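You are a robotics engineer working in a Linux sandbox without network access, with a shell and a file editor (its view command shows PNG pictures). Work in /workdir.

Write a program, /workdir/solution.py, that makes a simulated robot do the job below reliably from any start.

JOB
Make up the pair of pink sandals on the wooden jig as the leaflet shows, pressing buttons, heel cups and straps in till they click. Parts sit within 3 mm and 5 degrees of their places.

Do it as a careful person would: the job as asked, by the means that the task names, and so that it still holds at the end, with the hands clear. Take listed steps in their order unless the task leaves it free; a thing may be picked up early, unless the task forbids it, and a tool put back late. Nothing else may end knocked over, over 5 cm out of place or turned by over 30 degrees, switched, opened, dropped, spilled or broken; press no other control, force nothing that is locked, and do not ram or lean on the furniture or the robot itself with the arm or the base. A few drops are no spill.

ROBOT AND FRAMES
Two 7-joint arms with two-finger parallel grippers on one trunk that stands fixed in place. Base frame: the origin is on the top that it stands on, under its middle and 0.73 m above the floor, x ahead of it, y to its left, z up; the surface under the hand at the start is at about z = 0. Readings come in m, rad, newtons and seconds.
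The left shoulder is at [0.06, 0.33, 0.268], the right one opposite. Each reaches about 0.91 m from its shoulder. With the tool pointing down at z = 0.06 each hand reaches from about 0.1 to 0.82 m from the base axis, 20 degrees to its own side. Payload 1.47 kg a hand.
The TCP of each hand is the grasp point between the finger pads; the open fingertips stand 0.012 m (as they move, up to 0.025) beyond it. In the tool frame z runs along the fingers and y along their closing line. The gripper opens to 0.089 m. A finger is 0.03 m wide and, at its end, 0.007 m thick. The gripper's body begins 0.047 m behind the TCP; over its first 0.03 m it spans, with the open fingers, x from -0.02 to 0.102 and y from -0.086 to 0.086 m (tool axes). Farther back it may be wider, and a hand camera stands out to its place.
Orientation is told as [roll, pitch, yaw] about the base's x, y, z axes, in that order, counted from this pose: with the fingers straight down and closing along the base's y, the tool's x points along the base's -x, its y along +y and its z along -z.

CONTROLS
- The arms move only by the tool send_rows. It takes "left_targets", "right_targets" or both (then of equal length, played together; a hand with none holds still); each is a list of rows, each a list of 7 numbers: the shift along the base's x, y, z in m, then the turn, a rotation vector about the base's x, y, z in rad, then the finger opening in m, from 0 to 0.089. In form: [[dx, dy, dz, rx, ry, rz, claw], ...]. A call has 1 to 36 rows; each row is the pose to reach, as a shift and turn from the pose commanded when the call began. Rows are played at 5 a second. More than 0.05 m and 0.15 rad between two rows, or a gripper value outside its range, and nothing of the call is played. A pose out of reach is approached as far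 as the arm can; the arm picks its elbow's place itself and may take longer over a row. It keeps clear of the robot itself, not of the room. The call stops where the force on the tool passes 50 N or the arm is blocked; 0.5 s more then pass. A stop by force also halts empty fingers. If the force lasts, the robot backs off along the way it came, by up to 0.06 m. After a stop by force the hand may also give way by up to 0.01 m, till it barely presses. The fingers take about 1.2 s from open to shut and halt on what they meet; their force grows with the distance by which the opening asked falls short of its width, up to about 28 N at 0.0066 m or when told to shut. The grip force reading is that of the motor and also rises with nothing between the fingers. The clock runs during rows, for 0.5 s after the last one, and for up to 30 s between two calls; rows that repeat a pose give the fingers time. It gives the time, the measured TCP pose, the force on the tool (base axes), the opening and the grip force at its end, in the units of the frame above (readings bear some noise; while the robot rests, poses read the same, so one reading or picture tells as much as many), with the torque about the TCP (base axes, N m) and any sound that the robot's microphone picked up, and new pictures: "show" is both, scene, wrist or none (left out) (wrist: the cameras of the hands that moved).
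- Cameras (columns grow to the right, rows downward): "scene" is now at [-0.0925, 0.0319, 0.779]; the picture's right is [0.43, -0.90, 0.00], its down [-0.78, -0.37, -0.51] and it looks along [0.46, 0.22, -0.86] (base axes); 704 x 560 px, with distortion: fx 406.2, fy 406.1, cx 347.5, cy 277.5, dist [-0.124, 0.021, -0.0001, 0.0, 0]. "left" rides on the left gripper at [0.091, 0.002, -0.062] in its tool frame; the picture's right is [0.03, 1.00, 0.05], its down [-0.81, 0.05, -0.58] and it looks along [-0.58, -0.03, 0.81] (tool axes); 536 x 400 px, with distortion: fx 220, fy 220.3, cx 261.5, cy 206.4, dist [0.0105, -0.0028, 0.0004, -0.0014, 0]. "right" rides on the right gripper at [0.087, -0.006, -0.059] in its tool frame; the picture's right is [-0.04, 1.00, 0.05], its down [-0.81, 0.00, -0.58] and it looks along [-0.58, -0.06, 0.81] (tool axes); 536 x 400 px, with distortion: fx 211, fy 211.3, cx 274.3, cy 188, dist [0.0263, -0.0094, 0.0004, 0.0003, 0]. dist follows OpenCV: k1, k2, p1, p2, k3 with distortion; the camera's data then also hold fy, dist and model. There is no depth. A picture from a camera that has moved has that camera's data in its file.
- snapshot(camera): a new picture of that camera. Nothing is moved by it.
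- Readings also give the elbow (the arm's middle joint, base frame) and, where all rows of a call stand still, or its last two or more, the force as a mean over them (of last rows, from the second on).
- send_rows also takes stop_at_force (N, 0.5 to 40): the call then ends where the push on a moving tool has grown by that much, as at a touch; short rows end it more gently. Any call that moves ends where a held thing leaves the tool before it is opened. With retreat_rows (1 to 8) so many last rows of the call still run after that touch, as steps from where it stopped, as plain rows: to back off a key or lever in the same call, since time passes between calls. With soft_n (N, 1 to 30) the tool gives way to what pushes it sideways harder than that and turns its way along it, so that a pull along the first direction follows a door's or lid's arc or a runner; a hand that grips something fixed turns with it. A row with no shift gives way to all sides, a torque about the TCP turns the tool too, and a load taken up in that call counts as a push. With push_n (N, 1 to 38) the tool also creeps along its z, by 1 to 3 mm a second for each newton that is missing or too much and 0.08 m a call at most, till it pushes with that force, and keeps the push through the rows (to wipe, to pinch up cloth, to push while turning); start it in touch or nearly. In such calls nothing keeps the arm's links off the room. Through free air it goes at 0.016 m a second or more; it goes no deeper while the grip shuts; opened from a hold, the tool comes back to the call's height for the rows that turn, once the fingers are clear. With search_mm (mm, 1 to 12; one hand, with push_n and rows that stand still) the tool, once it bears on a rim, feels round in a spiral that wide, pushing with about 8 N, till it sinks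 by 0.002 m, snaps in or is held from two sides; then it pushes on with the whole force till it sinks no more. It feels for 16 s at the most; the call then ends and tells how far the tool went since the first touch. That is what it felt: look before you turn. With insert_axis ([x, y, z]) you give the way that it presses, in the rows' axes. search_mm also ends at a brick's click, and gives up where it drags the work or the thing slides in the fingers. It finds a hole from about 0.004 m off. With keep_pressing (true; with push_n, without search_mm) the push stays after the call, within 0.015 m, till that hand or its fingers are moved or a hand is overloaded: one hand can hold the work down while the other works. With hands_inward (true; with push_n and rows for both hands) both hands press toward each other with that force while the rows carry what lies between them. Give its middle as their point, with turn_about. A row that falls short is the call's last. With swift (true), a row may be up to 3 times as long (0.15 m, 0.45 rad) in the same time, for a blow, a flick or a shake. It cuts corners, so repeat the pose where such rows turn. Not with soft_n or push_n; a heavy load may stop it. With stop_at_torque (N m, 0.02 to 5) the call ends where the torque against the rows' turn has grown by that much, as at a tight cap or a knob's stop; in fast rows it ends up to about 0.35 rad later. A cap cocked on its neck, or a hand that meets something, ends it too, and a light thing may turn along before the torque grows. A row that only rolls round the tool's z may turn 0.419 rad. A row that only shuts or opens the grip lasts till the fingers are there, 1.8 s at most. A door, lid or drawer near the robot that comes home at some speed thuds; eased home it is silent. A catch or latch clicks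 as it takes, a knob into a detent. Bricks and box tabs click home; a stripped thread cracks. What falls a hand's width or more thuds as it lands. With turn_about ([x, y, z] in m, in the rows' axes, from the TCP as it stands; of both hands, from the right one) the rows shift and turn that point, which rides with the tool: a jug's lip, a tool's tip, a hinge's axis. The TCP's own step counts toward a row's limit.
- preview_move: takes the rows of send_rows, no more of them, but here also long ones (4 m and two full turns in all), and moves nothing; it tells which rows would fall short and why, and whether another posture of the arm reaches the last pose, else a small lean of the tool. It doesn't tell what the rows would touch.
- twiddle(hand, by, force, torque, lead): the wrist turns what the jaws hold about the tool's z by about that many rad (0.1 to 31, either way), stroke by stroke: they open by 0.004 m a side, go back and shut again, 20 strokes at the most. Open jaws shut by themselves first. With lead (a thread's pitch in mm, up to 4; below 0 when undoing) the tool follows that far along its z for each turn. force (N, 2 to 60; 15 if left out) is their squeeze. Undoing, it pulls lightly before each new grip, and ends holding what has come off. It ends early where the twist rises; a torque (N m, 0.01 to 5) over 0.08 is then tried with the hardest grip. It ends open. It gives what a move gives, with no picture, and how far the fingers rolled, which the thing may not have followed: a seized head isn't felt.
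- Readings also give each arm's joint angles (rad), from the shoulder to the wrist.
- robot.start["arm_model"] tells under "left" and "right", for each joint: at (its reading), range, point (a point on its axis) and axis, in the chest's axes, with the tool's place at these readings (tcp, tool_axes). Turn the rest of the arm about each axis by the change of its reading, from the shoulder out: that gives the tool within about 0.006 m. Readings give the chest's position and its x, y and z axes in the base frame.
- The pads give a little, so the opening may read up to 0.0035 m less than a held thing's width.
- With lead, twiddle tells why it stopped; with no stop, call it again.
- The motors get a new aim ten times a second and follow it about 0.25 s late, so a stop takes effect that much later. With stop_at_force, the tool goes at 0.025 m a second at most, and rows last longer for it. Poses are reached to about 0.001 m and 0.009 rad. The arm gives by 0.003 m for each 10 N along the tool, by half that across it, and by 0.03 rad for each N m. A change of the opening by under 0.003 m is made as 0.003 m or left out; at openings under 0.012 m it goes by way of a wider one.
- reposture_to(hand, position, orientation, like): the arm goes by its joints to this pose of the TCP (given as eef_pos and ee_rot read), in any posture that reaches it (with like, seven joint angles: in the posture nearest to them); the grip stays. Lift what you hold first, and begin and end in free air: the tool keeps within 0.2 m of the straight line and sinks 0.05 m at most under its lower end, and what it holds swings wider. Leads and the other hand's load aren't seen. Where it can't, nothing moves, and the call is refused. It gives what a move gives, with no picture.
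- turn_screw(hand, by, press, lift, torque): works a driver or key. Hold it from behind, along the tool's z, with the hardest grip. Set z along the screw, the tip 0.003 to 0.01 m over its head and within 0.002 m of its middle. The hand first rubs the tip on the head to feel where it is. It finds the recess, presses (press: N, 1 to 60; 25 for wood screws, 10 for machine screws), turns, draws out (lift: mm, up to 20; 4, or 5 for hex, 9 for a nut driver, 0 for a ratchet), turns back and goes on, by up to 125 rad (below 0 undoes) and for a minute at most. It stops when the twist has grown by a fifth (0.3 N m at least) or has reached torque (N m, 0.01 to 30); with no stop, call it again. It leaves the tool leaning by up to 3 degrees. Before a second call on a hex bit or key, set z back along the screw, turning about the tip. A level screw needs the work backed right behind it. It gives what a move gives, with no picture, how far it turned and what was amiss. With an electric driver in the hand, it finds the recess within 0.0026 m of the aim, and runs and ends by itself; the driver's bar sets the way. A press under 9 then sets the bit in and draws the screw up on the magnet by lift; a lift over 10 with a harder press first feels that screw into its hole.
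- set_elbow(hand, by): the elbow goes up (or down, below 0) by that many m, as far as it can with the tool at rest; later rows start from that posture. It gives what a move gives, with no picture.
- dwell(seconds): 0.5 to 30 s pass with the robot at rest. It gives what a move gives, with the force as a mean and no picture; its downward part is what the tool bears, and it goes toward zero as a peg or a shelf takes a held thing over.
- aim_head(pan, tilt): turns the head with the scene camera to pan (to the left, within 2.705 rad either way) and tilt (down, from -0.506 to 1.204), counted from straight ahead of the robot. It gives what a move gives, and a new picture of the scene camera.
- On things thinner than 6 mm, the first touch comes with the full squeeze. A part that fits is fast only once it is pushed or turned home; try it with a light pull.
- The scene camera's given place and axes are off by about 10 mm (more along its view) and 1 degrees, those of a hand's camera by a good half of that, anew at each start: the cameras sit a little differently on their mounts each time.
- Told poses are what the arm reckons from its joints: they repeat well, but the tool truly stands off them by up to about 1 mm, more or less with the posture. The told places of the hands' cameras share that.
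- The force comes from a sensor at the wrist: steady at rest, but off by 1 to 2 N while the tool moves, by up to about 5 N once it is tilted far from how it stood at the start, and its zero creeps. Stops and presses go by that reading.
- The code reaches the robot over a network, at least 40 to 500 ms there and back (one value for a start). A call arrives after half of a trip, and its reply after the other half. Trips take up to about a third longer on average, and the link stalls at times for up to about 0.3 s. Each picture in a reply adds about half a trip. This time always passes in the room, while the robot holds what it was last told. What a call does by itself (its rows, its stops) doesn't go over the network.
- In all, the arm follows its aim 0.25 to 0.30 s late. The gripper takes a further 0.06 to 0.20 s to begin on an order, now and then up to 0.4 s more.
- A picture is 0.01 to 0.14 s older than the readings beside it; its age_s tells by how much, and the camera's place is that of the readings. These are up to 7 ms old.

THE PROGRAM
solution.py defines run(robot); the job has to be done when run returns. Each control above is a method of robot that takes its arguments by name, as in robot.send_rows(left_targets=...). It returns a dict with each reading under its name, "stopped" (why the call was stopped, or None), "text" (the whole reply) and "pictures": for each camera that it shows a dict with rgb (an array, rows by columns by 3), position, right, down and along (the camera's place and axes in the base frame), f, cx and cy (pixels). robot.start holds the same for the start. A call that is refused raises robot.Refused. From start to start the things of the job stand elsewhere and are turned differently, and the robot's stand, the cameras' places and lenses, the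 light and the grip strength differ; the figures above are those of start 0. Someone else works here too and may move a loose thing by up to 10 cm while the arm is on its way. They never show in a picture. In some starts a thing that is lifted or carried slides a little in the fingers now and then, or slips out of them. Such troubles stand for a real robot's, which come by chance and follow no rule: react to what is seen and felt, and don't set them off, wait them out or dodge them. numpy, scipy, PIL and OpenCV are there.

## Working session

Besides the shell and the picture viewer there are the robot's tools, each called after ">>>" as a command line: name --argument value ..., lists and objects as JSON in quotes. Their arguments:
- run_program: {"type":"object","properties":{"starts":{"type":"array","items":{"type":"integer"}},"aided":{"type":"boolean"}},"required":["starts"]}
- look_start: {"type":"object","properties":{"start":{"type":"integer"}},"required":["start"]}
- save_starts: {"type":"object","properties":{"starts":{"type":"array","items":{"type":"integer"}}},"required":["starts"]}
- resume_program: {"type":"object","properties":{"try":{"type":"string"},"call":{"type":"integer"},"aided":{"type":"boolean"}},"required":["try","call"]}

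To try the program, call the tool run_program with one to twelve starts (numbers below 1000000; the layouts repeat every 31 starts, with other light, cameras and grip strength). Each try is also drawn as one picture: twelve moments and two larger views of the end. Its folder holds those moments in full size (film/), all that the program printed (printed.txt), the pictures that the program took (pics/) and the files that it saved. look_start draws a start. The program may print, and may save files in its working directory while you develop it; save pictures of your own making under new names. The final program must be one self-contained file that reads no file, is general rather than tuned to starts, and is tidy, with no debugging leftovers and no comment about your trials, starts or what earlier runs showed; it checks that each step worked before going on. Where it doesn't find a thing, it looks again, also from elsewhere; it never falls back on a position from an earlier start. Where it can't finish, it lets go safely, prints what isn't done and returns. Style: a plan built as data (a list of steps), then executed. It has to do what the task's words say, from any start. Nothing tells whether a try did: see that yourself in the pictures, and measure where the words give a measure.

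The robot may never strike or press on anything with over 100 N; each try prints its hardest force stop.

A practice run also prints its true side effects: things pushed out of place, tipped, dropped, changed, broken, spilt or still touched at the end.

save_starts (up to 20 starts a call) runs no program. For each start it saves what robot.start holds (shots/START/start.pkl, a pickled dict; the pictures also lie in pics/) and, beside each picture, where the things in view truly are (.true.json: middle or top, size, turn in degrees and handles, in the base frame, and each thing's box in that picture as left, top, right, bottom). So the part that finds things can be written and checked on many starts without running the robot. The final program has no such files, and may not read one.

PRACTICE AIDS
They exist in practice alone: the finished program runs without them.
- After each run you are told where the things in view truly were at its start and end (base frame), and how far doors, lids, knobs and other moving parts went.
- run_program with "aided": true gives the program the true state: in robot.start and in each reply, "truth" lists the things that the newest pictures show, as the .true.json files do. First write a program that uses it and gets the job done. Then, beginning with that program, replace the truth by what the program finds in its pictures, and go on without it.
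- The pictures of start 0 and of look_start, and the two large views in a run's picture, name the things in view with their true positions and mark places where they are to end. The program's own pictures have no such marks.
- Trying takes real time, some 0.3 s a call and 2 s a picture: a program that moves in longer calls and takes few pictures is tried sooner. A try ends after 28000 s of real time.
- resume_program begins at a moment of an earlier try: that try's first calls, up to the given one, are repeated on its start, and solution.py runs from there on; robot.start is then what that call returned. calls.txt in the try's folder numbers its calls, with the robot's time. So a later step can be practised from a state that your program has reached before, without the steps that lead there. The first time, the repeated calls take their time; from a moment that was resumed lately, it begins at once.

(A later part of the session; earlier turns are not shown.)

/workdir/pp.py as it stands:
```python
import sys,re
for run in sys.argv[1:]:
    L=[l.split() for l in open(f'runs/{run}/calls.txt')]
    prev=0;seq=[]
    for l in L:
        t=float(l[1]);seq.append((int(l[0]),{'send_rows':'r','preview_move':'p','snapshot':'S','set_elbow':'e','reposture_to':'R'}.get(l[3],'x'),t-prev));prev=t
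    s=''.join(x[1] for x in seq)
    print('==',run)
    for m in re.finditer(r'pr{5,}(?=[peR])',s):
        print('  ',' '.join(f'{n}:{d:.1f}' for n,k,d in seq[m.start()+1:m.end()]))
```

>>> run_program --starts '[288,289,290,291,292,293,295,296,297,298,299,300]'

```text
start 288: the program ran to its end; ended at 1086 s after 908 calls; force stops 0; side effects: none; picture: runs/121_start288/film.png
truly, at the start (base frame, m): left black outsole middle [0.299, 0.581, 0.011], turned -4.0 degrees; left cork midsole middle [0.237, 0.675, 0.0], turned -14.0 degrees; left cream footbed middle [0.409, 0.782, -0.002], turned 0.0 degrees; right black outsole middle [0.338, 0.217, 0.011], turned -8.0 degrees; right cork midsole middle [0.296, 0.092, 0.0], turned -1.0 degrees; right cream footbed middle [0.281, 0.008, -0.002], turned -18.0 degrees; teal cushion button middle [0.232, 0.381, -0.002], turned -136.0 degrees; teal cushion button middle [0.141, 0.491, -0.002], turned 3.0 degrees; pink heel cup middle [0.711, 0.641, 0.013], turned -81.0 degrees; pink buckle strap middle [0.616, 0.615, 0.002], turned 165.0 degrees; pink flower strap middle [0.635, 0.774, 0.003], turned 25.0 degrees; teal cushion button middle [0.172, 0.37, -0.002], turned 144.0 degrees; teal cushion button middle [0.177, 0.304, -0.002], turned -39.0 degrees; pink heel cup middle [0.474, 0.182, 0.018], turned -8.0 degrees; pink buckle strap middle [0.619, 0.065, 0.002], turned -69.0 degrees; pink flower strap middle [0.457, 0.016, 0.018], turned -8.0 degrees
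truly, at the end (base frame, m): left black outsole middle [0.427, 0.443, 0.024], turned -8.0 degrees; left cork midsole middle [0.427, 0.444, 0.022], turned -8.0 degrees; left cream footbed middle [0.426, 0.443, 0.033], turned -8.0 degrees; right black outsole middle [0.412, 0.33, 0.024], turned -8.0 degrees; right cork midsole middle [0.412, 0.33, 0.022], turned -8.0 degrees; right cream footbed middle [0.411, 0.33, 0.033], turned -8.0 degrees; teal cushion button middle [0.444, 0.442, 0.042], turned -87.0 degrees; teal cushion button middle [0.371, 0.452, 0.042], turned 11.0 degrees; pink heel cup middle [0.371, 0.451, 0.05], turned -8.0 degrees; pink buckle strap middle [0.42, 0.447, 0.055], turned -7.0 degrees; pink flower strap middle [0.466, 0.437, 0.05], turned 172.0 degrees; teal cushion button middle [0.429, 0.327, 0.042], turned 175.0 degrees; teal cushion button middle [0.356, 0.337, 0.042], turned -174.0 degrees; pink heel cup middle [0.356, 0.337, 0.05], turned -8.0 degrees; pink buckle strap middle [0.404, 0.328, 0.055], turned -8.0 degrees; pink flower strap middle [0.452, 0.325, 0.05], turned -8.0 degrees
Setback: the outsole wasn't where it was expected
Both sandals are made up.

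start 289: the program ran to its end; ended at 1470 s after 876 calls; force stops 0; side effects: none; picture: runs/121_start289/film.png
truly, at the start (base frame, m): left black outsole middle [0.36, 0.487, 0.016], turned -6.0 degrees; left cork midsole middle [0.244, 0.034, 0.005], turned 6.0 degrees; left cream footbed middle [0.469, 0.684, 0.003], turned 5.0 degrees; right black outsole middle [0.31, 0.14, 0.016], turned -11.0 degrees; right cork midsole middle [0.374, 0.581, 0.005], turned -11.0 degrees; right cream footbed middle [0.294, -0.104, 0.003], turned -12.0 degrees; teal cushion button middle [0.275, 0.389, 0.003], turned 74.0 degrees; teal cushion button middle [0.201, 0.461, 0.003], turned -115.0 degrees; pink heel cup middle [0.557, 0.476, 0.023], turned -10.0 degrees; pink buckle strap middle [0.577, 0.555, 0.029], turned -10.0 degrees; pink flower strap middle [0.676, 0.631, 0.008], turned -137.0 degrees; teal cushion button middle [0.201, 0.365, 0.003], turned -123.0 degrees; teal cushion button middle [0.162, 0.303, 0.003], turned -161.0 degrees; pink heel cup middle [0.649, -0.06, 0.019], turned -84.0 degrees; pink buckle strap middle [0.48, 0.013, 0.029], turned -10.0 degrees; pink flower strap middle [0.648, -0.141, 0.008], turned -10.0 degrees
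truly, at the end (base frame, m): left black outsole middle [0.454, 0.357, 0.03], turned -10.0 degrees; left cork midsole middle [0.454, 0.357, 0.028], turned -10.0 degrees; left cream footbed middle [0.453, 0.357, 0.039], turned -9.0 degrees; right black outsole middle [0.433, 0.242, 0.03], turned -10.0 degrees; right cork midsole middle [0.433, 0.242, 0.028], turned -10.0 degrees; right cream footbed middle [0.433, 0.242, 0.039], turned -11.0 degrees; teal cushion button middle [0.471, 0.354, 0.048], turned -82.0 degrees; teal cushion button middle [0.397, 0.367, 0.048], turned 73.0 degrees; pink heel cup middle [0.397, 0.367, 0.056], turned -9.0 degrees; pink buckle strap middle [0.447, 0.361, 0.062], turned 170.0 degrees; pink flower strap middle [0.494, 0.35, 0.056], turned 171.0 degrees; teal cushion button middle [0.451, 0.238, 0.048], turned -65.0 degrees; teal cushion button middle [0.377, 0.252, 0.048], turned -61.0 degrees; pink heel cup middle [0.377, 0.252, 0.056], turned -11.0 degrees; pink buckle strap middle [0.425, 0.24, 0.062], turned -11.0 degrees; pink flower strap middle [0.473, 0.235, 0.056], turned 169.0 degrees
Setback: the left arm finds no way down
Setback: the left arm finds no way down
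Both sandals are made up.

start 290: the program ran to its end; ended at 1061 s after 807 calls; force stops 0; side effects: none; picture: runs/121_start290/film.png
truly, at the start (base frame, m): left black outsole middle [0.379, 0.204, 0.012], turned 167.0 degrees; left cork midsole middle [0.448, 0.626, 0.0], turned -10.0 degrees; left cream footbed middle [0.525, 0.767, -0.002], turned -126.0 degrees; right black outsole middle [0.441, 0.533, 0.012], turned 160.0 degrees; right cork midsole middle [0.283, 0.064, 0.0], turned -11.0 degrees; right cream footbed middle [0.186, -0.026, -0.002], turned -22.0 degrees; teal cushion button middle [0.337, 0.424, -0.002], turned -136.0 degrees; teal cushion button middle [0.203, 0.441, -0.002], turned -18.0 degrees; pink heel cup middle [0.596, 0.515, 0.02], turned -13.0 degrees; pink buckle strap middle [0.664, 0.773, 0.003], turned -93.0 degrees; pink flower strap middle [0.64, 0.689, 0.019], turned -13.0 degrees; teal cushion button middle [0.286, 0.505, -0.002], turned 49.0 degrees; teal cushion button middle [0.187, 0.375, -0.002], turned -92.0 degrees; pink heel cup middle [0.628, 0.037, 0.015], turned -24.0 degrees; pink buckle strap middle [0.501, 0.061, 0.025], turned -13.0 degrees; pink flower strap middle [0.649, -0.08, 0.004], turned -52.0 degrees
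truly, at the end (base frame, m): left black outsole middle [0.49, 0.408, 0.027], turned -12.0 degrees; left cork midsole middle [0.49, 0.408, 0.024], turned -12.0 degrees; left cream footbed middle [0.49, 0.408, 0.036], turned -11.0 degrees; right black outsole middle [0.463, 0.288, 0.027], turned -13.0 degrees; right cork midsole middle [0.463, 0.288, 0.024], turned -13.0 degrees; right cream footbed middle [0.463, 0.288, 0.036], turned -12.0 degrees; teal cushion button middle [0.481, 0.283, 0.046], turned -162.0 degrees; teal cushion button middle [0.509, 0.405, 0.046], turned -19.0 degrees; pink heel cup middle [0.431, 0.421, 0.054], turned -11.0 degrees; pink buckle strap middle [0.483, 0.413, 0.06], turned -12.0 degrees; pink flower strap middle [0.533, 0.399, 0.054], turned -12.0 degrees; teal cushion button middle [0.431, 0.421, 0.046], turned 105.0 degrees; teal cushion button middle [0.404, 0.3, 0.046], turned -3.0 degrees; pink heel cup middle [0.404, 0.3, 0.054], turned -12.0 degrees; pink buckle strap middle [0.455, 0.286, 0.06], turned -12.0 degrees; pink flower strap middle [0.505, 0.279, 0.054], turned 168.0 degrees
Setback: the heel cup wasn't where it was expected
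Both sandals are made up.

start 291: the program ran to its end; ended at 1763 s after 1374 calls; force stops 1, the hardest at 50 N; side effects: none; picture: runs/121_start291/film.png
truly, at the start (base frame, m): left black outsole middle [0.297, 0.235, 0.008], turned 4.0 degrees; left cork midsole middle [0.22, 0.317, -0.003], turned 26.0 degrees; left cream footbed middle [0.252, 0.438, -0.005], turned 5.0 degrees; right black outsole middle [0.305, -0.113, 0.008], turned -13.0 degrees; right cork midsole middle [0.315, -0.229, -0.003], turned 28.0 degrees; right cream footbed middle [0.233, -0.347, -0.005], turned -12.0 degrees; teal cushion button middle [0.136, 0.196, -0.005], turned 27.0 degrees; teal cushion button middle [0.103, 0.054, -0.005], turned -72.0 degrees; pink heel cup middle [0.434, 0.257, 0.015], turned 4.0 degrees; pink buckle strap middle [0.561, 0.427, 0.0], turned -120.0 degrees; pink flower strap middle [0.515, 0.354, 0.0], turned -51.0 degrees; teal cushion button middle [0.162, -0.036, -0.005], turned 145.0 degrees; pink heel cup middle [0.575, -0.184, 0.011], turned 128.0 degrees; pink buckle strap middle [0.491, -0.381, 0.0], turned -144.0 degrees; pink flower strap middle [0.657, -0.298, 0.0], turned 82.0 degrees; sandal leaflet middle [0.608, 0.085, 0.121], turned -87.0 degrees
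truly, at the end (base frame, m): left black outsole middle [0.363, 0.115, 0.022], turned 4.0 degrees; left cork midsole middle [0.362, 0.115, 0.019], turned 4.0 degrees; left cream footbed middle [0.363, 0.115, 0.03], turned 5.0 degrees; right black outsole middle [0.371, 0.0, 0.022], turned 3.0 degrees; right cork midsole middle [0.371, -0.001, 0.019], turned 3.0 degrees; right cream footbed middle [0.372, 0.0, 0.03], turned 3.0 degrees; teal cushion button middle [0.38, 0.117, 0.04], turned -38.0 degrees; teal cushion button middle [0.306, 0.111, 0.04], turned 35.0 degrees; pink heel cup middle [0.307, 0.111, 0.048], turned 5.0 degrees; pink buckle strap middle [0.356, 0.117, 0.053], turned 5.0 degrees; pink flower strap middle [0.403, 0.118, 0.047], turned 5.0 degrees; teal cushion button middle [0.315, -0.004, 0.04], turned 37.0 degrees; teal cushion button middle [0.389, 0.0, 0.04], turned -165.0 degrees; pink heel cup middle [0.316, -0.004, 0.048], turned 3.0 degrees; pink buckle strap middle [0.365, -0.004, 0.053], turned 2.0 degrees; pink flower strap middle [0.412, 0.002, 0.047], turned 2.0 degrees
Setback: stopped in row 2 (left hand): the held thing left the tool; the commanded pose is now the measured one
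Setback: the outsole wasn't where it was expected
Setback: stopped in row 8 (left hand): the held thing left the tool; the commanded pose is now the measured one
Setback: stopped in row 16 (right hand): the held thing left the tool; the commanded pose is now the measured one
Setback: stopped in row 2 (left hand): the held thing left the tool; the commanded pose is now the measured one
Setback: the heel cup had to be pushed into the open
Setback: the heel cup had to be pushed into the open
Setback: the buckle strap had to be pushed into the open
Setback: stopped in row 5 (right hand): the held thing left the tool; the commanded pose is now the measured one
Both sandals are made up.

start 292: the program ran to its end; ended at 1721 s after 1193 calls; force stops 0; side effects: none; picture: runs/121_start292/film.png
truly, at the start (base frame, m): left black outsole middle [0.332, -0.119, 0.011], turned 18.0 degrees; left cork midsole middle [0.296, 0.349, 0.0], turned 1.0 degrees; left cream footbed middle [0.332, 0.441, -0.002], turned -19.0 degrees; right black outsole middle [0.312, 0.263, 0.011], turned -12.0 degrees; right cork midsole middle [0.195, -0.218, 0.0], turned -11.0 degrees; right cream footbed middle [0.225, -0.338, -0.002], turned 4.0 degrees; teal cushion button middle [0.07, -0.047, -0.002], turned -48.0 degrees; teal cushion button middle [0.236, 0.215, -0.002], turned -66.0 degrees; pink heel cup middle [0.472, 0.263, 0.017], turned -4.0 degrees; pink buckle strap middle [0.593, 0.328, 0.002], turned 37.0 degrees; pink flower strap middle [0.616, 0.432, 0.003], turned 100.0 degrees; teal cushion button middle [0.151, -0.007, -0.002], turned 58.0 degrees; teal cushion button middle [0.183, 0.041, -0.002], turned -4.0 degrees; pink heel cup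 middle [0.544, -0.191, 0.013], turned -12.0 degrees; pink buckle strap middle [0.446, -0.21, 0.022], turned -4.0 degrees; pink flower strap middle [0.517, -0.317, 0.003], turned 173.0 degrees
truly, at the end (base frame, m): left black outsole middle [0.382, 0.126, 0.024], turned -4.0 degrees; left cork midsole middle [0.382, 0.126, 0.021], turned -3.0 degrees; left cream footbed middle [0.382, 0.126, 0.032], turned -4.0 degrees; right black outsole middle [0.376, 0.015, 0.024], turned -4.0 degrees; right cork midsole middle [0.376, 0.015, 0.021], turned -3.0 degrees; right cream footbed middle [0.376, 0.015, 0.032], turned -3.0 degrees; teal cushion button middle [0.322, 0.018, 0.041], turned -75.0 degrees; teal cushion button middle [0.328, 0.13, 0.041], turned 8.0 degrees; pink heel cup middle [0.328, 0.13, 0.049], turned -4.0 degrees; pink buckle strap middle [0.375, 0.129, 0.053], turned 176.0 degrees; pink flower strap middle [0.421, 0.123, 0.048], turned 176.0 degrees; teal cushion button middle [0.393, 0.013, 0.041], turned 118.0 degrees; teal cushion button middle [0.399, 0.125, 0.041], turned 137.0 degrees; pink heel cup middle [0.322, 0.018, 0.049], turned -3.0 degrees; pink buckle strap middle [0.369, 0.013, 0.053], turned 176.0 degrees; pink flower strap middle [0.415, 0.013, 0.048], turned 177.0 degrees
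Setback: the button has slid too deep between the fingers
Setback: the fingers didn't close on the button
Setback: stopped in row 8 (right hand): the held thing left the tool; the commanded pose is now the measured one
Setback: stopped in row 5 (right hand): the held thing left the tool; the commanded pose is now the measured one
Setback: stopped in row 8 (right hand): the held thing left the tool; the commanded pose is now the measured one
Both sandals are made up.

start 293: the program ran to its end; ended at 1448 s after 1077 calls; force stops 0; side effects: none; picture: runs/121_start293/film.png
truly, at the start (base frame, m): left black outsole middle [0.196, 0.169, 0.011], turned 12.0 degrees; left cork midsole middle [0.279, 0.322, 0.0], turned -1.0 degrees; left cream footbed middle [0.208, 0.464, -0.002], turned -83.0 degrees; right black outsole middle [0.343, -0.171, 0.011], turned 8.0 degrees; right cork midsole middle [0.14, -0.192, 0.0], turned 23.0 degrees; right cream footbed middle [0.358, -0.357, -0.002], turned 14.0 degrees; teal cushion button middle [0.316, -0.256, -0.002], turned 81.0 degrees; teal cushion button middle [0.207, -0.015, -0.002], turned -95.0 degrees; pink heel cup middle [0.53, 0.365, 0.013], turned 164.0 degrees; pink buckle strap middle [0.413, 0.329, 0.022], turned 8.0 degrees; pink flower strap middle [0.3, 0.42, 0.003], turned -158.0 degrees; teal cushion button middle [0.14, -0.096, -0.002], turned 76.0 degrees; teal cushion button middle [0.252, -0.081, -0.002], turned 117.0 degrees; pink heel cup middle [0.473, -0.14, 0.017], turned 8.0 degrees; pink buckle strap middle [0.64, -0.263, 0.002], turned 25.0 degrees; pink flower strap middle [0.403, -0.255, 0.003], turned -123.0 degrees
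truly, at the end (base frame, m): left black outsole middle [0.358, 0.101, 0.024], turned 8.0 degrees; left cork midsole middle [0.358, 0.101, 0.021], turned 8.0 degrees; left cream footbed middle [0.357, 0.101, 0.032], turned 8.0 degrees; right black outsole middle [0.374, -0.011, 0.024], turned 8.0 degrees; right cork midsole middle [0.374, -0.011, 0.021], turned 8.0 degrees; right cream footbed middle [0.374, -0.01, 0.032], turned 8.0 degrees; teal cushion button middle [0.319, -0.019, 0.041], turned 81.0 degrees; teal cushion button middle [0.303, 0.093, 0.041], turned 91.0 degrees; pink heel cup middle [0.303, 0.093, 0.049], turned 8.0 degrees; pink buckle strap middle [0.35, 0.103, 0.054], turned 8.0 degrees; pink flower strap middle [0.397, 0.106, 0.048], turned -172.0 degrees; teal cushion button middle [0.391, -0.009, 0.041], turned 27.0 degrees; teal cushion button middle [0.375, 0.104, 0.041], turned 10.0 degrees; pink heel cup middle [0.32, -0.019, 0.049], turned 8.0 degrees; pink buckle strap middle [0.368, -0.014, 0.054], turned 8.0 degrees; pink flower strap middle [0.413, -0.005, 0.048], turned 8.0 degrees
Setback: stopped in row 7 (left hand): the held thing left the tool; the commanded pose is now the measured one
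Setback: stopped in row 6 (left hand): the held thing left the tool; the commanded pose is now the measured one
Setback: stopped in row 4 (left hand): the held thing left the tool; the commanded pose is now the measured one
Setback: stopped in row 5 (left hand): the held thing left the tool; the commanded pose is now the measured one
Setback: stopped in row 25 (left hand): the held thing left the tool; the commanded pose is now the measured one
Both sandals are made up.

start 295: the program ran to its end; ended at 1225 s after 852 calls; force stops 0; side effects: none; picture: runs/121_start295/film.png
truly, at the start (base frame, m): left black outsole middle [0.41, 0.46, 0.015], turned 8.0 degrees; left cork midsole middle [0.417, 0.564, 0.004], turned 5.0 degrees; left cream footbed middle [0.304, 0.711, 0.002], turned -177.0 degrees; right black outsole middle [0.359, 0.128, 0.015], turned -4.0 degrees; right cork midsole middle [0.275, -0.12, 0.004], turned -19.0 degrees; right cream footbed middle [0.281, 0.0, 0.002], turned -20.0 degrees; teal cushion button middle [0.149, 0.241, 0.003], turned -42.0 degrees; teal cushion button middle [0.265, 0.474, 0.003], turned -13.0 degrees; pink heel cup middle [0.545, 0.48, 0.022], turned -8.0 degrees; pink buckle strap middle [0.642, 0.544, 0.007], turned -60.0 degrees; pink flower strap middle [0.661, 0.663, 0.008], turned 155.0 degrees; teal cushion button middle [0.203, 0.377, 0.003], turned 53.0 degrees; teal cushion button middle [0.293, 0.28, 0.003], turned -11.0 degrees; pink heel cup middle [0.487, 0.089, 0.022], turned -8.0 degrees; pink buckle strap middle [0.481, 0.012, 0.027], turned -8.0 degrees; pink flower strap middle [0.526, -0.171, 0.008], turned 68.0 degrees
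truly, at the end (base frame, m): left black outsole middle [0.444, 0.352, 0.028], turned -9.0 degrees; left cork midsole middle [0.444, 0.352, 0.026], turned -9.0 degrees; left cream footbed middle [0.444, 0.352, 0.036], turned -9.0 degrees; right black outsole middle [0.428, 0.241, 0.028], turned -9.0 degrees; right cork midsole middle [0.428, 0.241, 0.026], turned -9.0 degrees; right cream footbed middle [0.427, 0.241, 0.036], turned -9.0 degrees; teal cushion button middle [0.374, 0.249, 0.045], turned -145.0 degrees; teal cushion button middle [0.39, 0.361, 0.045], turned -13.0 degrees; pink heel cup middle [0.39, 0.361, 0.053], turned -9.0 degrees; pink buckle strap middle [0.438, 0.356, 0.058], turned 171.0 degrees; pink flower strap middle [0.483, 0.345, 0.053], turned -10.0 degrees; teal cushion button middle [0.461, 0.35, 0.045], turned -25.0 degrees; teal cushion button middle [0.445, 0.238, 0.045], turned 41.0 degrees; pink heel cup middle [0.374, 0.249, 0.053], turned -9.0 degrees; pink buckle strap middle [0.421, 0.239, 0.058], turned -9.0 degrees; pink flower strap middle [0.467, 0.236, 0.053], turned 171.0 degrees
Both sandals are made up.

start 296: the program ran to its end; ended at 1628 s after 1029 calls; force stops 0; side effects: none; picture: runs/121_start296/film.png
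truly, at the start (base frame, m): left black outsole middle [0.448, 0.567, 0.017], turned -8.0 degrees; left cork midsole middle [0.507, 0.767, 0.006], turned 168.0 degrees; left cream footbed middle [0.391, 0.67, 0.004], turned 4.0 degrees; right black outsole middle [0.384, 0.212, 0.017], turned -15.0 degrees; right cork midsole middle [0.37, 0.115, 0.006], turned -18.0 degrees; right cream footbed middle [0.255, 0.01, 0.004], turned -5.0 degrees; teal cushion button middle [0.245, 0.344, 0.004], turned -2.0 degrees; teal cushion button middle [0.268, 0.566, 0.004], turned 29.0 degrees; pink heel cup middle [0.603, 0.561, 0.024], turned -11.0 degrees; pink buckle strap middle [0.752, 0.612, 0.008], turned -27.0 degrees; pink flower strap middle [0.771, 0.707, 0.009], turned -82.0 degrees; teal cushion button middle [0.321, 0.408, 0.004], turned -120.0 degrees; teal cushion button middle [0.237, 0.439, 0.004], turned 74.0 degrees; pink heel cup middle [0.659, -0.004, 0.02], turned -1.0 degrees; pink buckle strap middle [0.677, 0.087, 0.008], turned 152.0 degrees; pink flower strap middle [0.143, 0.198, 0.009], turned -124.0 degrees
truly, at the end (base frame, m): left black outsole middle [0.498, 0.445, 0.031], turned -11.0 degrees; left cork midsole middle [0.498, 0.444, 0.028], turned -11.0 degrees; left cream footbed middle [0.497, 0.445, 0.039], turned -12.0 degrees; right black outsole middle [0.474, 0.33, 0.031], turned -12.0 degrees; right cork midsole middle [0.474, 0.33, 0.028], turned -12.0 degrees; right cream footbed middle [0.474, 0.33, 0.039], turned -12.0 degrees; teal cushion button middle [0.418, 0.341, 0.049], turned 136.0 degrees; teal cushion button middle [0.441, 0.457, 0.049], turned 96.0 degrees; pink heel cup middle [0.442, 0.457, 0.057], turned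 -12.0 degrees; pink buckle strap middle [0.491, 0.449, 0.062], turned 168.0 degrees; pink flower strap middle [0.538, 0.436, 0.057], turned -12.0 degrees; teal cushion button middle [0.492, 0.326, 0.049], turned -33.0 degrees; teal cushion button middle [0.516, 0.442, 0.049], turned -36.0 degrees; pink heel cup middle [0.418, 0.341, 0.057], turned -12.0 degrees; pink buckle strap middle [0.466, 0.328, 0.062], turned -12.0 degrees; pink flower strap middle [0.514, 0.321, 0.057], turned -12.0 degrees
Setback: the footbed doesn't sit on its seat
Setback: stopped in row 3 (left hand): the held thing left the tool; the commanded pose is now the measured one
Setback: the buckle strap had to be pushed into the open
Setback: the flower strap had to be pushed into the open
Both sandals are made up.

start 297: the program ran to its end; ended at 1504 s after 1178 calls; force stops 0; side effects: none; picture: runs/121_start297/film.png
truly, at the start (base frame, m): left black outsole middle [0.248, -0.066, 0.011], turned -173.0 degrees; left cork midsole middle [0.227, 0.412, -0.002], turned 8.0 degrees; left cream footbed middle [0.219, 0.515, -0.004], turned 4.0 degrees; right black outsole middle [0.226, 0.289, 0.011], turned 3.0 degrees; right cork midsole middle [0.313, -0.285, -0.002], turned -14.0 degrees; right cream footbed middle [0.192, -0.202, -0.004], turned -164.0 degrees; teal cushion button middle [0.123, 0.197, -0.003], turned 9.0 degrees; teal cushion button middle [0.027, 0.211, -0.003], turned -43.0 degrees; pink heel cup middle [0.475, 0.458, 0.013], turned 124.0 degrees; pink buckle strap middle [0.572, 0.519, 0.002], turned 110.0 degrees; pink flower strap middle [0.391, 0.514, 0.018], turned 7.0 degrees; teal cushion button middle [0.172, 0.003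, -0.003], turned 171.0 degrees; teal cushion button middle [0.161, 0.152, -0.003], turned 130.0 degrees; pink heel cup middle [0.628, -0.196, 0.013], turned 68.0 degrees; pink buckle strap middle [0.379, -0.064, 0.002], turned -179.0 degrees; pink flower strap middle [0.623, -0.113, 0.002], turned 174.0 degrees
truly, at the end (base frame, m): left black outsole middle [0.344, 0.198, 0.025], turned 7.0 degrees; left cork midsole middle [0.344, 0.198, 0.023], turned 7.0 degrees; left cream footbed middle [0.344, 0.198, 0.034], turned 7.0 degrees; right black outsole middle [0.359, 0.074, 0.025], turned 6.0 degrees; right cork midsole middle [0.36, 0.073, 0.023], turned 6.0 degrees; right cream footbed middle [0.359, 0.074, 0.034], turned 7.0 degrees; teal cushion button middle [0.378, 0.075, 0.044], turned 139.0 degrees; teal cushion button middle [0.284, 0.19, 0.044], turned 35.0 degrees; pink heel cup middle [0.284, 0.191, 0.053], turned 7.0 degrees; pink buckle strap middle [0.337, 0.2, 0.059], turned 7.0 degrees; pink flower strap middle [0.388, 0.202, 0.053], turned 6.0 degrees; teal cushion button middle [0.298, 0.066, 0.044], turned 126.0 degrees; pink heel cup middle [0.298, 0.067, 0.053], turned 7.0 degrees; pink buckle strap middle [0.352, 0.07, 0.059], turned 7.0 degrees; pink flower strap middle [0.403, 0.079, 0.053], turned 7.0 degrees; blue hand screw middle [0.222, 0.689, 0.028], turned -83.0 degrees
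Setback: the left arm can't get down to the button
Setback: stopped in row 9 (left hand): the held thing left the tool; the commanded pose is now the measured one
Setback: the button has left the fingers
Setback: stopped in row 2 (left hand): the held thing left the tool; the commanded pose is now the measured one
Setback: stopped in row 8 (left hand): the held thing left the tool; the commanded pose is now the measured one
Both sandals are made up.

start 298: the program ran to its end; ended at 1242 s after 985 calls; force stops 0; side effects: none; picture: runs/121_start298/film.png
truly, at the start (base frame, m): left black outsole middle [0.294, 0.205, 0.011], turned -19.0 degrees; left cork midsole middle [0.336, 0.297, 0.0], turned -11.0 degrees; left cream footbed middle [0.352, 0.403, -0.002], turned 13.0 degrees; right black outsole middle [0.291, -0.136, 0.011], turned 10.0 degrees; right cork midsole middle [0.307, -0.261, 0.0], turned 1.0 degrees; right cream footbed middle [0.333, -0.347, -0.002], turned 2.0 degrees; teal cushion button middle [0.259, 0.114, -0.002], turned -83.0 degrees; teal cushion button middle [0.294, -0.045, -0.002], turned 148.0 degrees; pink heel cup middle [0.502, 0.224, 0.018], turned -3.0 degrees; pink buckle strap middle [0.638, 0.29, 0.003], turned 178.0 degrees; pink flower strap middle [0.629, 0.404, 0.003], turned -168.0 degrees; teal cushion button middle [0.198, -0.024, -0.002], turned -65.0 degrees; teal cushion button middle [0.158, 0.225, -0.002], turned 132.0 degrees; pink heel cup middle [0.554, -0.279, 0.013], turned -95.0 degrees; pink buckle strap middle [0.352, -0.424, 0.003], turned 163.0 degrees; pink flower strap middle [0.574, -0.36, 0.003], turned 52.0 degrees
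truly, at the end (base frame, m): left black outsole middle [0.412, 0.087, 0.024], turned -3.0 degrees; left cork midsole middle [0.412, 0.087, 0.022], turned -4.0 degrees; left cream footbed middle [0.412, 0.087, 0.032], turned -3.0 degrees; right black outsole middle [0.405, -0.025, 0.024], turned -3.0 degrees; right cork midsole middle [0.405, -0.026, 0.022], turned -3.0 degrees; right cream footbed middle [0.405, -0.026, 0.032], turned -3.0 degrees; teal cushion button middle [0.429, 0.086, 0.041], turned 177.0 degrees; teal cushion button middle [0.35, -0.023, 0.041], turned -141.0 degrees; pink heel cup middle [0.357, 0.09, 0.049], turned -3.0 degrees; pink buckle strap middle [0.405, 0.09, 0.054], turned 177.0 degrees; pink flower strap middle [0.451, 0.084, 0.049], turned -3.0 degrees; teal cushion button middle [0.422, -0.027, 0.041], turned 57.0 degrees; teal cushion button middle [0.357, 0.091, 0.041], turned 46.0 degrees; pink heel cup middle [0.35, -0.023, 0.049], turned -3.0 degrees; pink buckle strap middle [0.398, -0.028, 0.054], turned -3.0 degrees; pink flower strap middle [0.444, -0.027, 0.049], turned -3.0 degrees
Setback: the buckle strap has left the fingers
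Setback: the buckle strap wasn't where it was expected
Setback: stopped in row 11 (left hand): the held thing left the tool; the commanded pose is now the measured one
Both sandals are made up.

start 299: the program ran to its end; ended at 1318 s after 1004 calls; force stops 0; side effects: none; picture: runs/121_start299/film.png
truly, at the start (base frame, m): left black outsole middle [0.284, 0.165, 0.009], turned -4.0 degrees; left cork midsole middle [0.224, 0.264, -0.002], turned 5.0 degrees; left cream footbed middle [0.4, -0.393, -0.004], turned 107.0 degrees; right black outsole middle [0.275, -0.165, 0.009], turned 16.0 degrees; right cork midsole middle [0.248, 0.381, -0.002], turned -172.0 degrees; right cream footbed middle [0.213, -0.297, -0.004], turned 173.0 degrees; teal cushion button middle [0.136, -0.093, -0.004], turned 139.0 degrees; teal cushion button middle [0.184, 0.042, -0.004], turned -32.0 degrees; pink heel cup middle [0.115, 0.053, 0.011], turned -139.0 degrees; pink buckle strap middle [0.448, 0.276, 0.021], turned 2.0 degrees; pink flower strap middle [0.563, 0.308, 0.001], turned 108.0 degrees; teal cushion button middle [0.234, -0.068, -0.004], turned -97.0 degrees; teal cushion button middle [0.245, -0.11, -0.004], turned 175.0 degrees; pink heel cup middle [0.459, -0.195, 0.016], turned 2.0 degrees; pink buckle strap middle [0.568, -0.379, 0.0], turned 25.0 degrees; pink flower strap middle [0.302, -0.399, 0.001], turned -47.0 degrees
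truly, at the end (base frame, m): left black outsole middle [0.369, 0.055, 0.022], turned 2.0 degrees; left cork midsole middle [0.369, 0.055, 0.02], turned 2.0 degrees; left cream footbed middle [0.369, 0.055, 0.03], turned 1.0 degrees; right black outsole middle [0.375, -0.058, 0.022], turned 2.0 degrees; right cork midsole middle [0.375, -0.058, 0.02], turned 2.0 degrees; right cream footbed middle [0.374, -0.059, 0.03], turned 2.0 degrees; teal cushion button middle [0.392, -0.058, 0.04], turned -27.0 degrees; teal cushion button middle [0.313, 0.054, 0.04], turned 179.0 degrees; pink heel cup middle [0.313, 0.054, 0.047], turned 1.0 degrees; pink buckle strap middle [0.362, 0.058, 0.053], turned 1.0 degrees; pink flower strap middle [0.409, 0.056, 0.047], turned 1.0 degrees; teal cushion button middle [0.387, 0.056, 0.04], turned -44.0 degrees; teal cushion button middle [0.319, -0.061, 0.04], turned 77.0 degrees; pink heel cup middle [0.319, -0.061, 0.047], turned 2.0 degrees; pink buckle strap middle [0.368, -0.062, 0.053], turned 1.0 degrees; pink flower strap middle [0.415, -0.057, 0.047], turned 2.0 degrees
Setback: the midsole or something beside it stopped the fingers
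Setback: stopped in row 6 (left hand): the held thing left the tool; the commanded pose is now the measured one
Setback: stopped in row 6 (left hand): the held thing left the tool; the commanded pose is now the measured one
Setback: stopped in row 20 (left hand): the held thing left the tool; the commanded pose is now the measured one
Both sandals are made up.

start 300: the program ran to its end; ended at 1326 s after 808 calls; force stops 0; side effects: none; picture: runs/121_start300/film.png
truly, at the start (base frame, m): left black outsole middle [0.234, -0.043, 0.008], turned 168.0 degrees; left cork midsole middle [0.323, 0.445, -0.003], turned -14.0 degrees; left cream footbed middle [0.244, -0.213, -0.005], turned -2.0 degrees; right black outsole middle [0.222, 0.333, 0.008], turned -153.0 degrees; right cork midsole middle [0.307, -0.129, -0.003], turned 11.0 degrees; right cream footbed middle [0.333, 0.53, -0.005], turned 161.0 degrees; teal cushion button middle [0.132, 0.17, -0.005], turned 141.0 degrees; pink heel cup middle [0.48, 0.337, 0.015], turned -2.0 degrees; pink buckle strap middle [0.589, 0.331, 0.0], turned -162.0 degrees; pink flower strap middle [0.661, 0.434, 0.0], turned -97.0 degrees; teal cushion button middle [0.377, -0.017, -0.005], turned -115.0 degrees; teal cushion button middle [0.153, 0.099, -0.005], turned 85.0 degrees; pink heel cup middle [0.463, -0.059, 0.015], turned -2.0 degrees; pink buckle strap middle [0.518, -0.244, 0.0], turned 15.0 degrees; pink flower strap middle [0.461, -0.221, 0.014], turned -2.0 degrees; sandal leaflet middle [0.624, 0.058, 0.119], turned -90.0 degrees
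truly, at the end (base frame, m): left black outsole middle [0.394, 0.197, 0.021], turned -3.0 degrees; left cork midsole middle [0.394, 0.198, 0.019], turned -3.0 degrees; left cream footbed middle [0.394, 0.198, 0.029], turned -2.0 degrees; right black outsole middle [0.389, 0.086, 0.021], turned -4.0 degrees; right cork midsole middle [0.388, 0.086, 0.019], turned -4.0 degrees; right cream footbed middle [0.389, 0.086, 0.029], turned -4.0 degrees; teal cushion button middle [0.411, 0.197, 0.038], turned -15.0 degrees; teal cushion button middle [0.34, 0.2, 0.038], turned 47.0 degrees; pink heel cup middle [0.34, 0.2, 0.046], turned -2.0 degrees; pink buckle strap middle [0.388, 0.201, 0.051], turned -2.0 degrees; pink flower strap middle [0.433, 0.196, 0.046], turned 177.0 degrees; teal cushion button middle [0.334, 0.089, 0.038], turned 34.0 degrees; teal cushion button middle [0.406, 0.085, 0.038], turned 41.0 degrees; pink heel cup middle [0.335, 0.089, 0.046], turned -4.0 degrees; pink buckle strap middle [0.382, 0.083, 0.051], turned -4.0 degrees; pink flower strap middle [0.428, 0.083, 0.046], turned 176.0 degrees
Both sandals are made up.
```

```bash
cd /workdir && cat ends.py && cat ends2.py && ls runs/121_start297 && ls runs/121_start297/film && ls runs/121_start297/pics | tail -20 && cat runs/121_start297/printed.txt
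```

```text
import glob,sys,cv2,numpy as np
ims=[]
for r in sorted(glob.glob(f'runs/{sys.argv[1]}_*')):
    im=cv2.imread(sorted(glob.glob(r+'/pics/*.png'),key=lambda f:int(f.split('/')[-1].split('_')[0]))[-1])[:330]
    cv2.putText(im,r[-3:],(4,20),0,.7,(0,255,255),2);ims.append(im)
ims+=[ims[0]*0]*(-len(ims)%3)
cv2.imwrite('v/a.png',np.vstack([np.hstack(ims[i:i+3]) for i in range(0,len(ims),3)]))
import glob,sys,cv2,numpy as np
ims=[]
for r in sorted(glob.glob(f'runs/{sys.argv[1]}_*')):
    F=sorted(glob.glob(r+'/pics/*.png'),key=lambda f:int(f.split('/')[-1].split('_')[0]));best=(-1,)
    for f in F[len(F)*45//100:]:
        im=cv2.imread(f);b,g,rr=np.log(cv2.blur(im,(3,3))+10.).transpose(2,0,1)
        n,lab,st,c=cv2.connectedComponentsWithStats(((g-rr>.42)&(abs(b-g)<.22)).astype('u1'))
        ok=[k for k in range(1,n) if st[k,4]>60 and np.median((rr-b)[(cv2.dilate((lab==k).astype('u1'),np.ones((13,13)))>0)&(lab!=k)])>0.02]
        a=sorted(st[ok,4])[::-1]
        if len(a)>=4 and a[3]>best[0]: best=(a[3],im,f)
    im=cv2.resize(best[1],(402,300)) if best[0]>0 else np.zeros((300,402,3),'u1')
    cv2.putText(im,r[-3:],(4,20),0,.7,(0,255,255),2);ims.append(im)
ims+=[ims[0]*0]*(-len(ims)%4)
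cv2.imwrite('v/a.png',np.vstack([np.hstack(ims[i:i+4]) for i in range(0,len(ims),4)]))
calls.txt
film
film.png
pics
printed.txt
solution.py
00_0s.png
01_38s.png
02_107s.png
03_182s.png
04_251s.png
05_346s.png
06_533s.png
07_738s.png
08_916s.png
09_1077s.png
10_1325s.png
11_1504s.png
942_left.json
942_left.png
951_left.json
951_left.png
960_left.json
960_left.png
965_left.json
965_left.png
969_left.json
969_left.png
974_left.json
974_left.png
978_left.json
978_left.png
984_left.json
984_left.png
993_left.json
993_left.png
997_left.json
997_left.png
Setback: the left arm can't get down to the button
Setback: stopped in row 9 (left hand): the held thing left the tool; the commanded pose is now the measured one
Setback: the button has left the fingers
Setback: stopped in row 2 (left hand): the held thing left the tool; the commanded pose is now the measured one
Setback: stopped in row 8 (left hand): the held thing left the tool; the commanded pose is now the measured one
Both sandals are made up.
```

View /workdir/runs/121_start297/film.png

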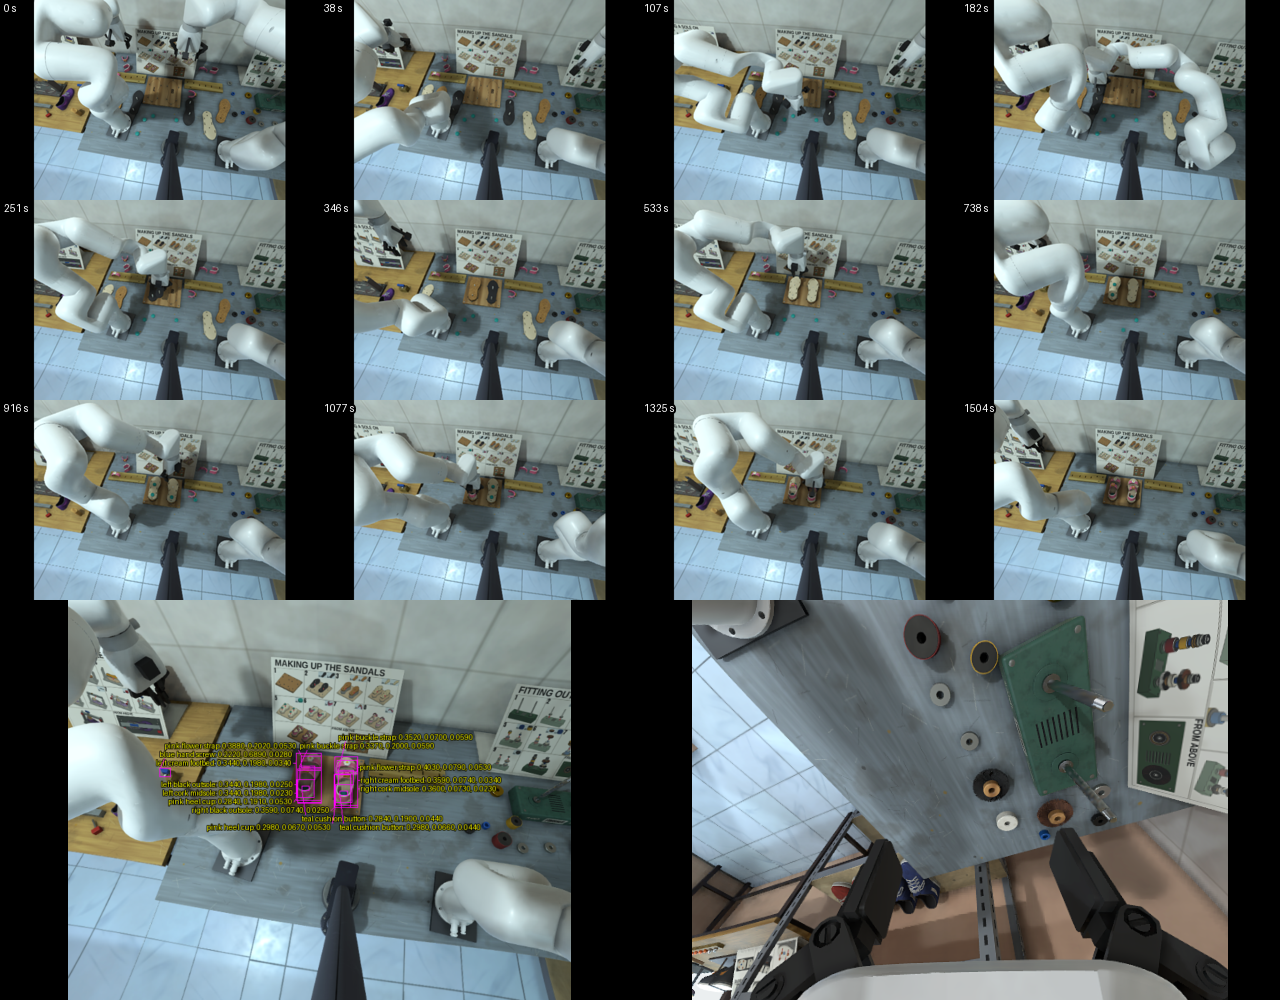

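```bash
cd /workdir && python ends2.py 121 && cp v/a.png v/buttons121.png && python ends.py 121 && cp v/a.png v/ends121.png && python pp.py 121 | head -120
```

```text
Traceback (most recent call last):
  File "/workdir/pp.py", line 3, in <module>
    L=[l.split() for l in open(f'runs/{run}/calls.txt')]
                          ~~~~^^^^^^^^^^^^^^^^^^^^^^^^^
FileNotFoundError: [Errno 2] No such file or directory: 'runs/121/calls.txt'
```

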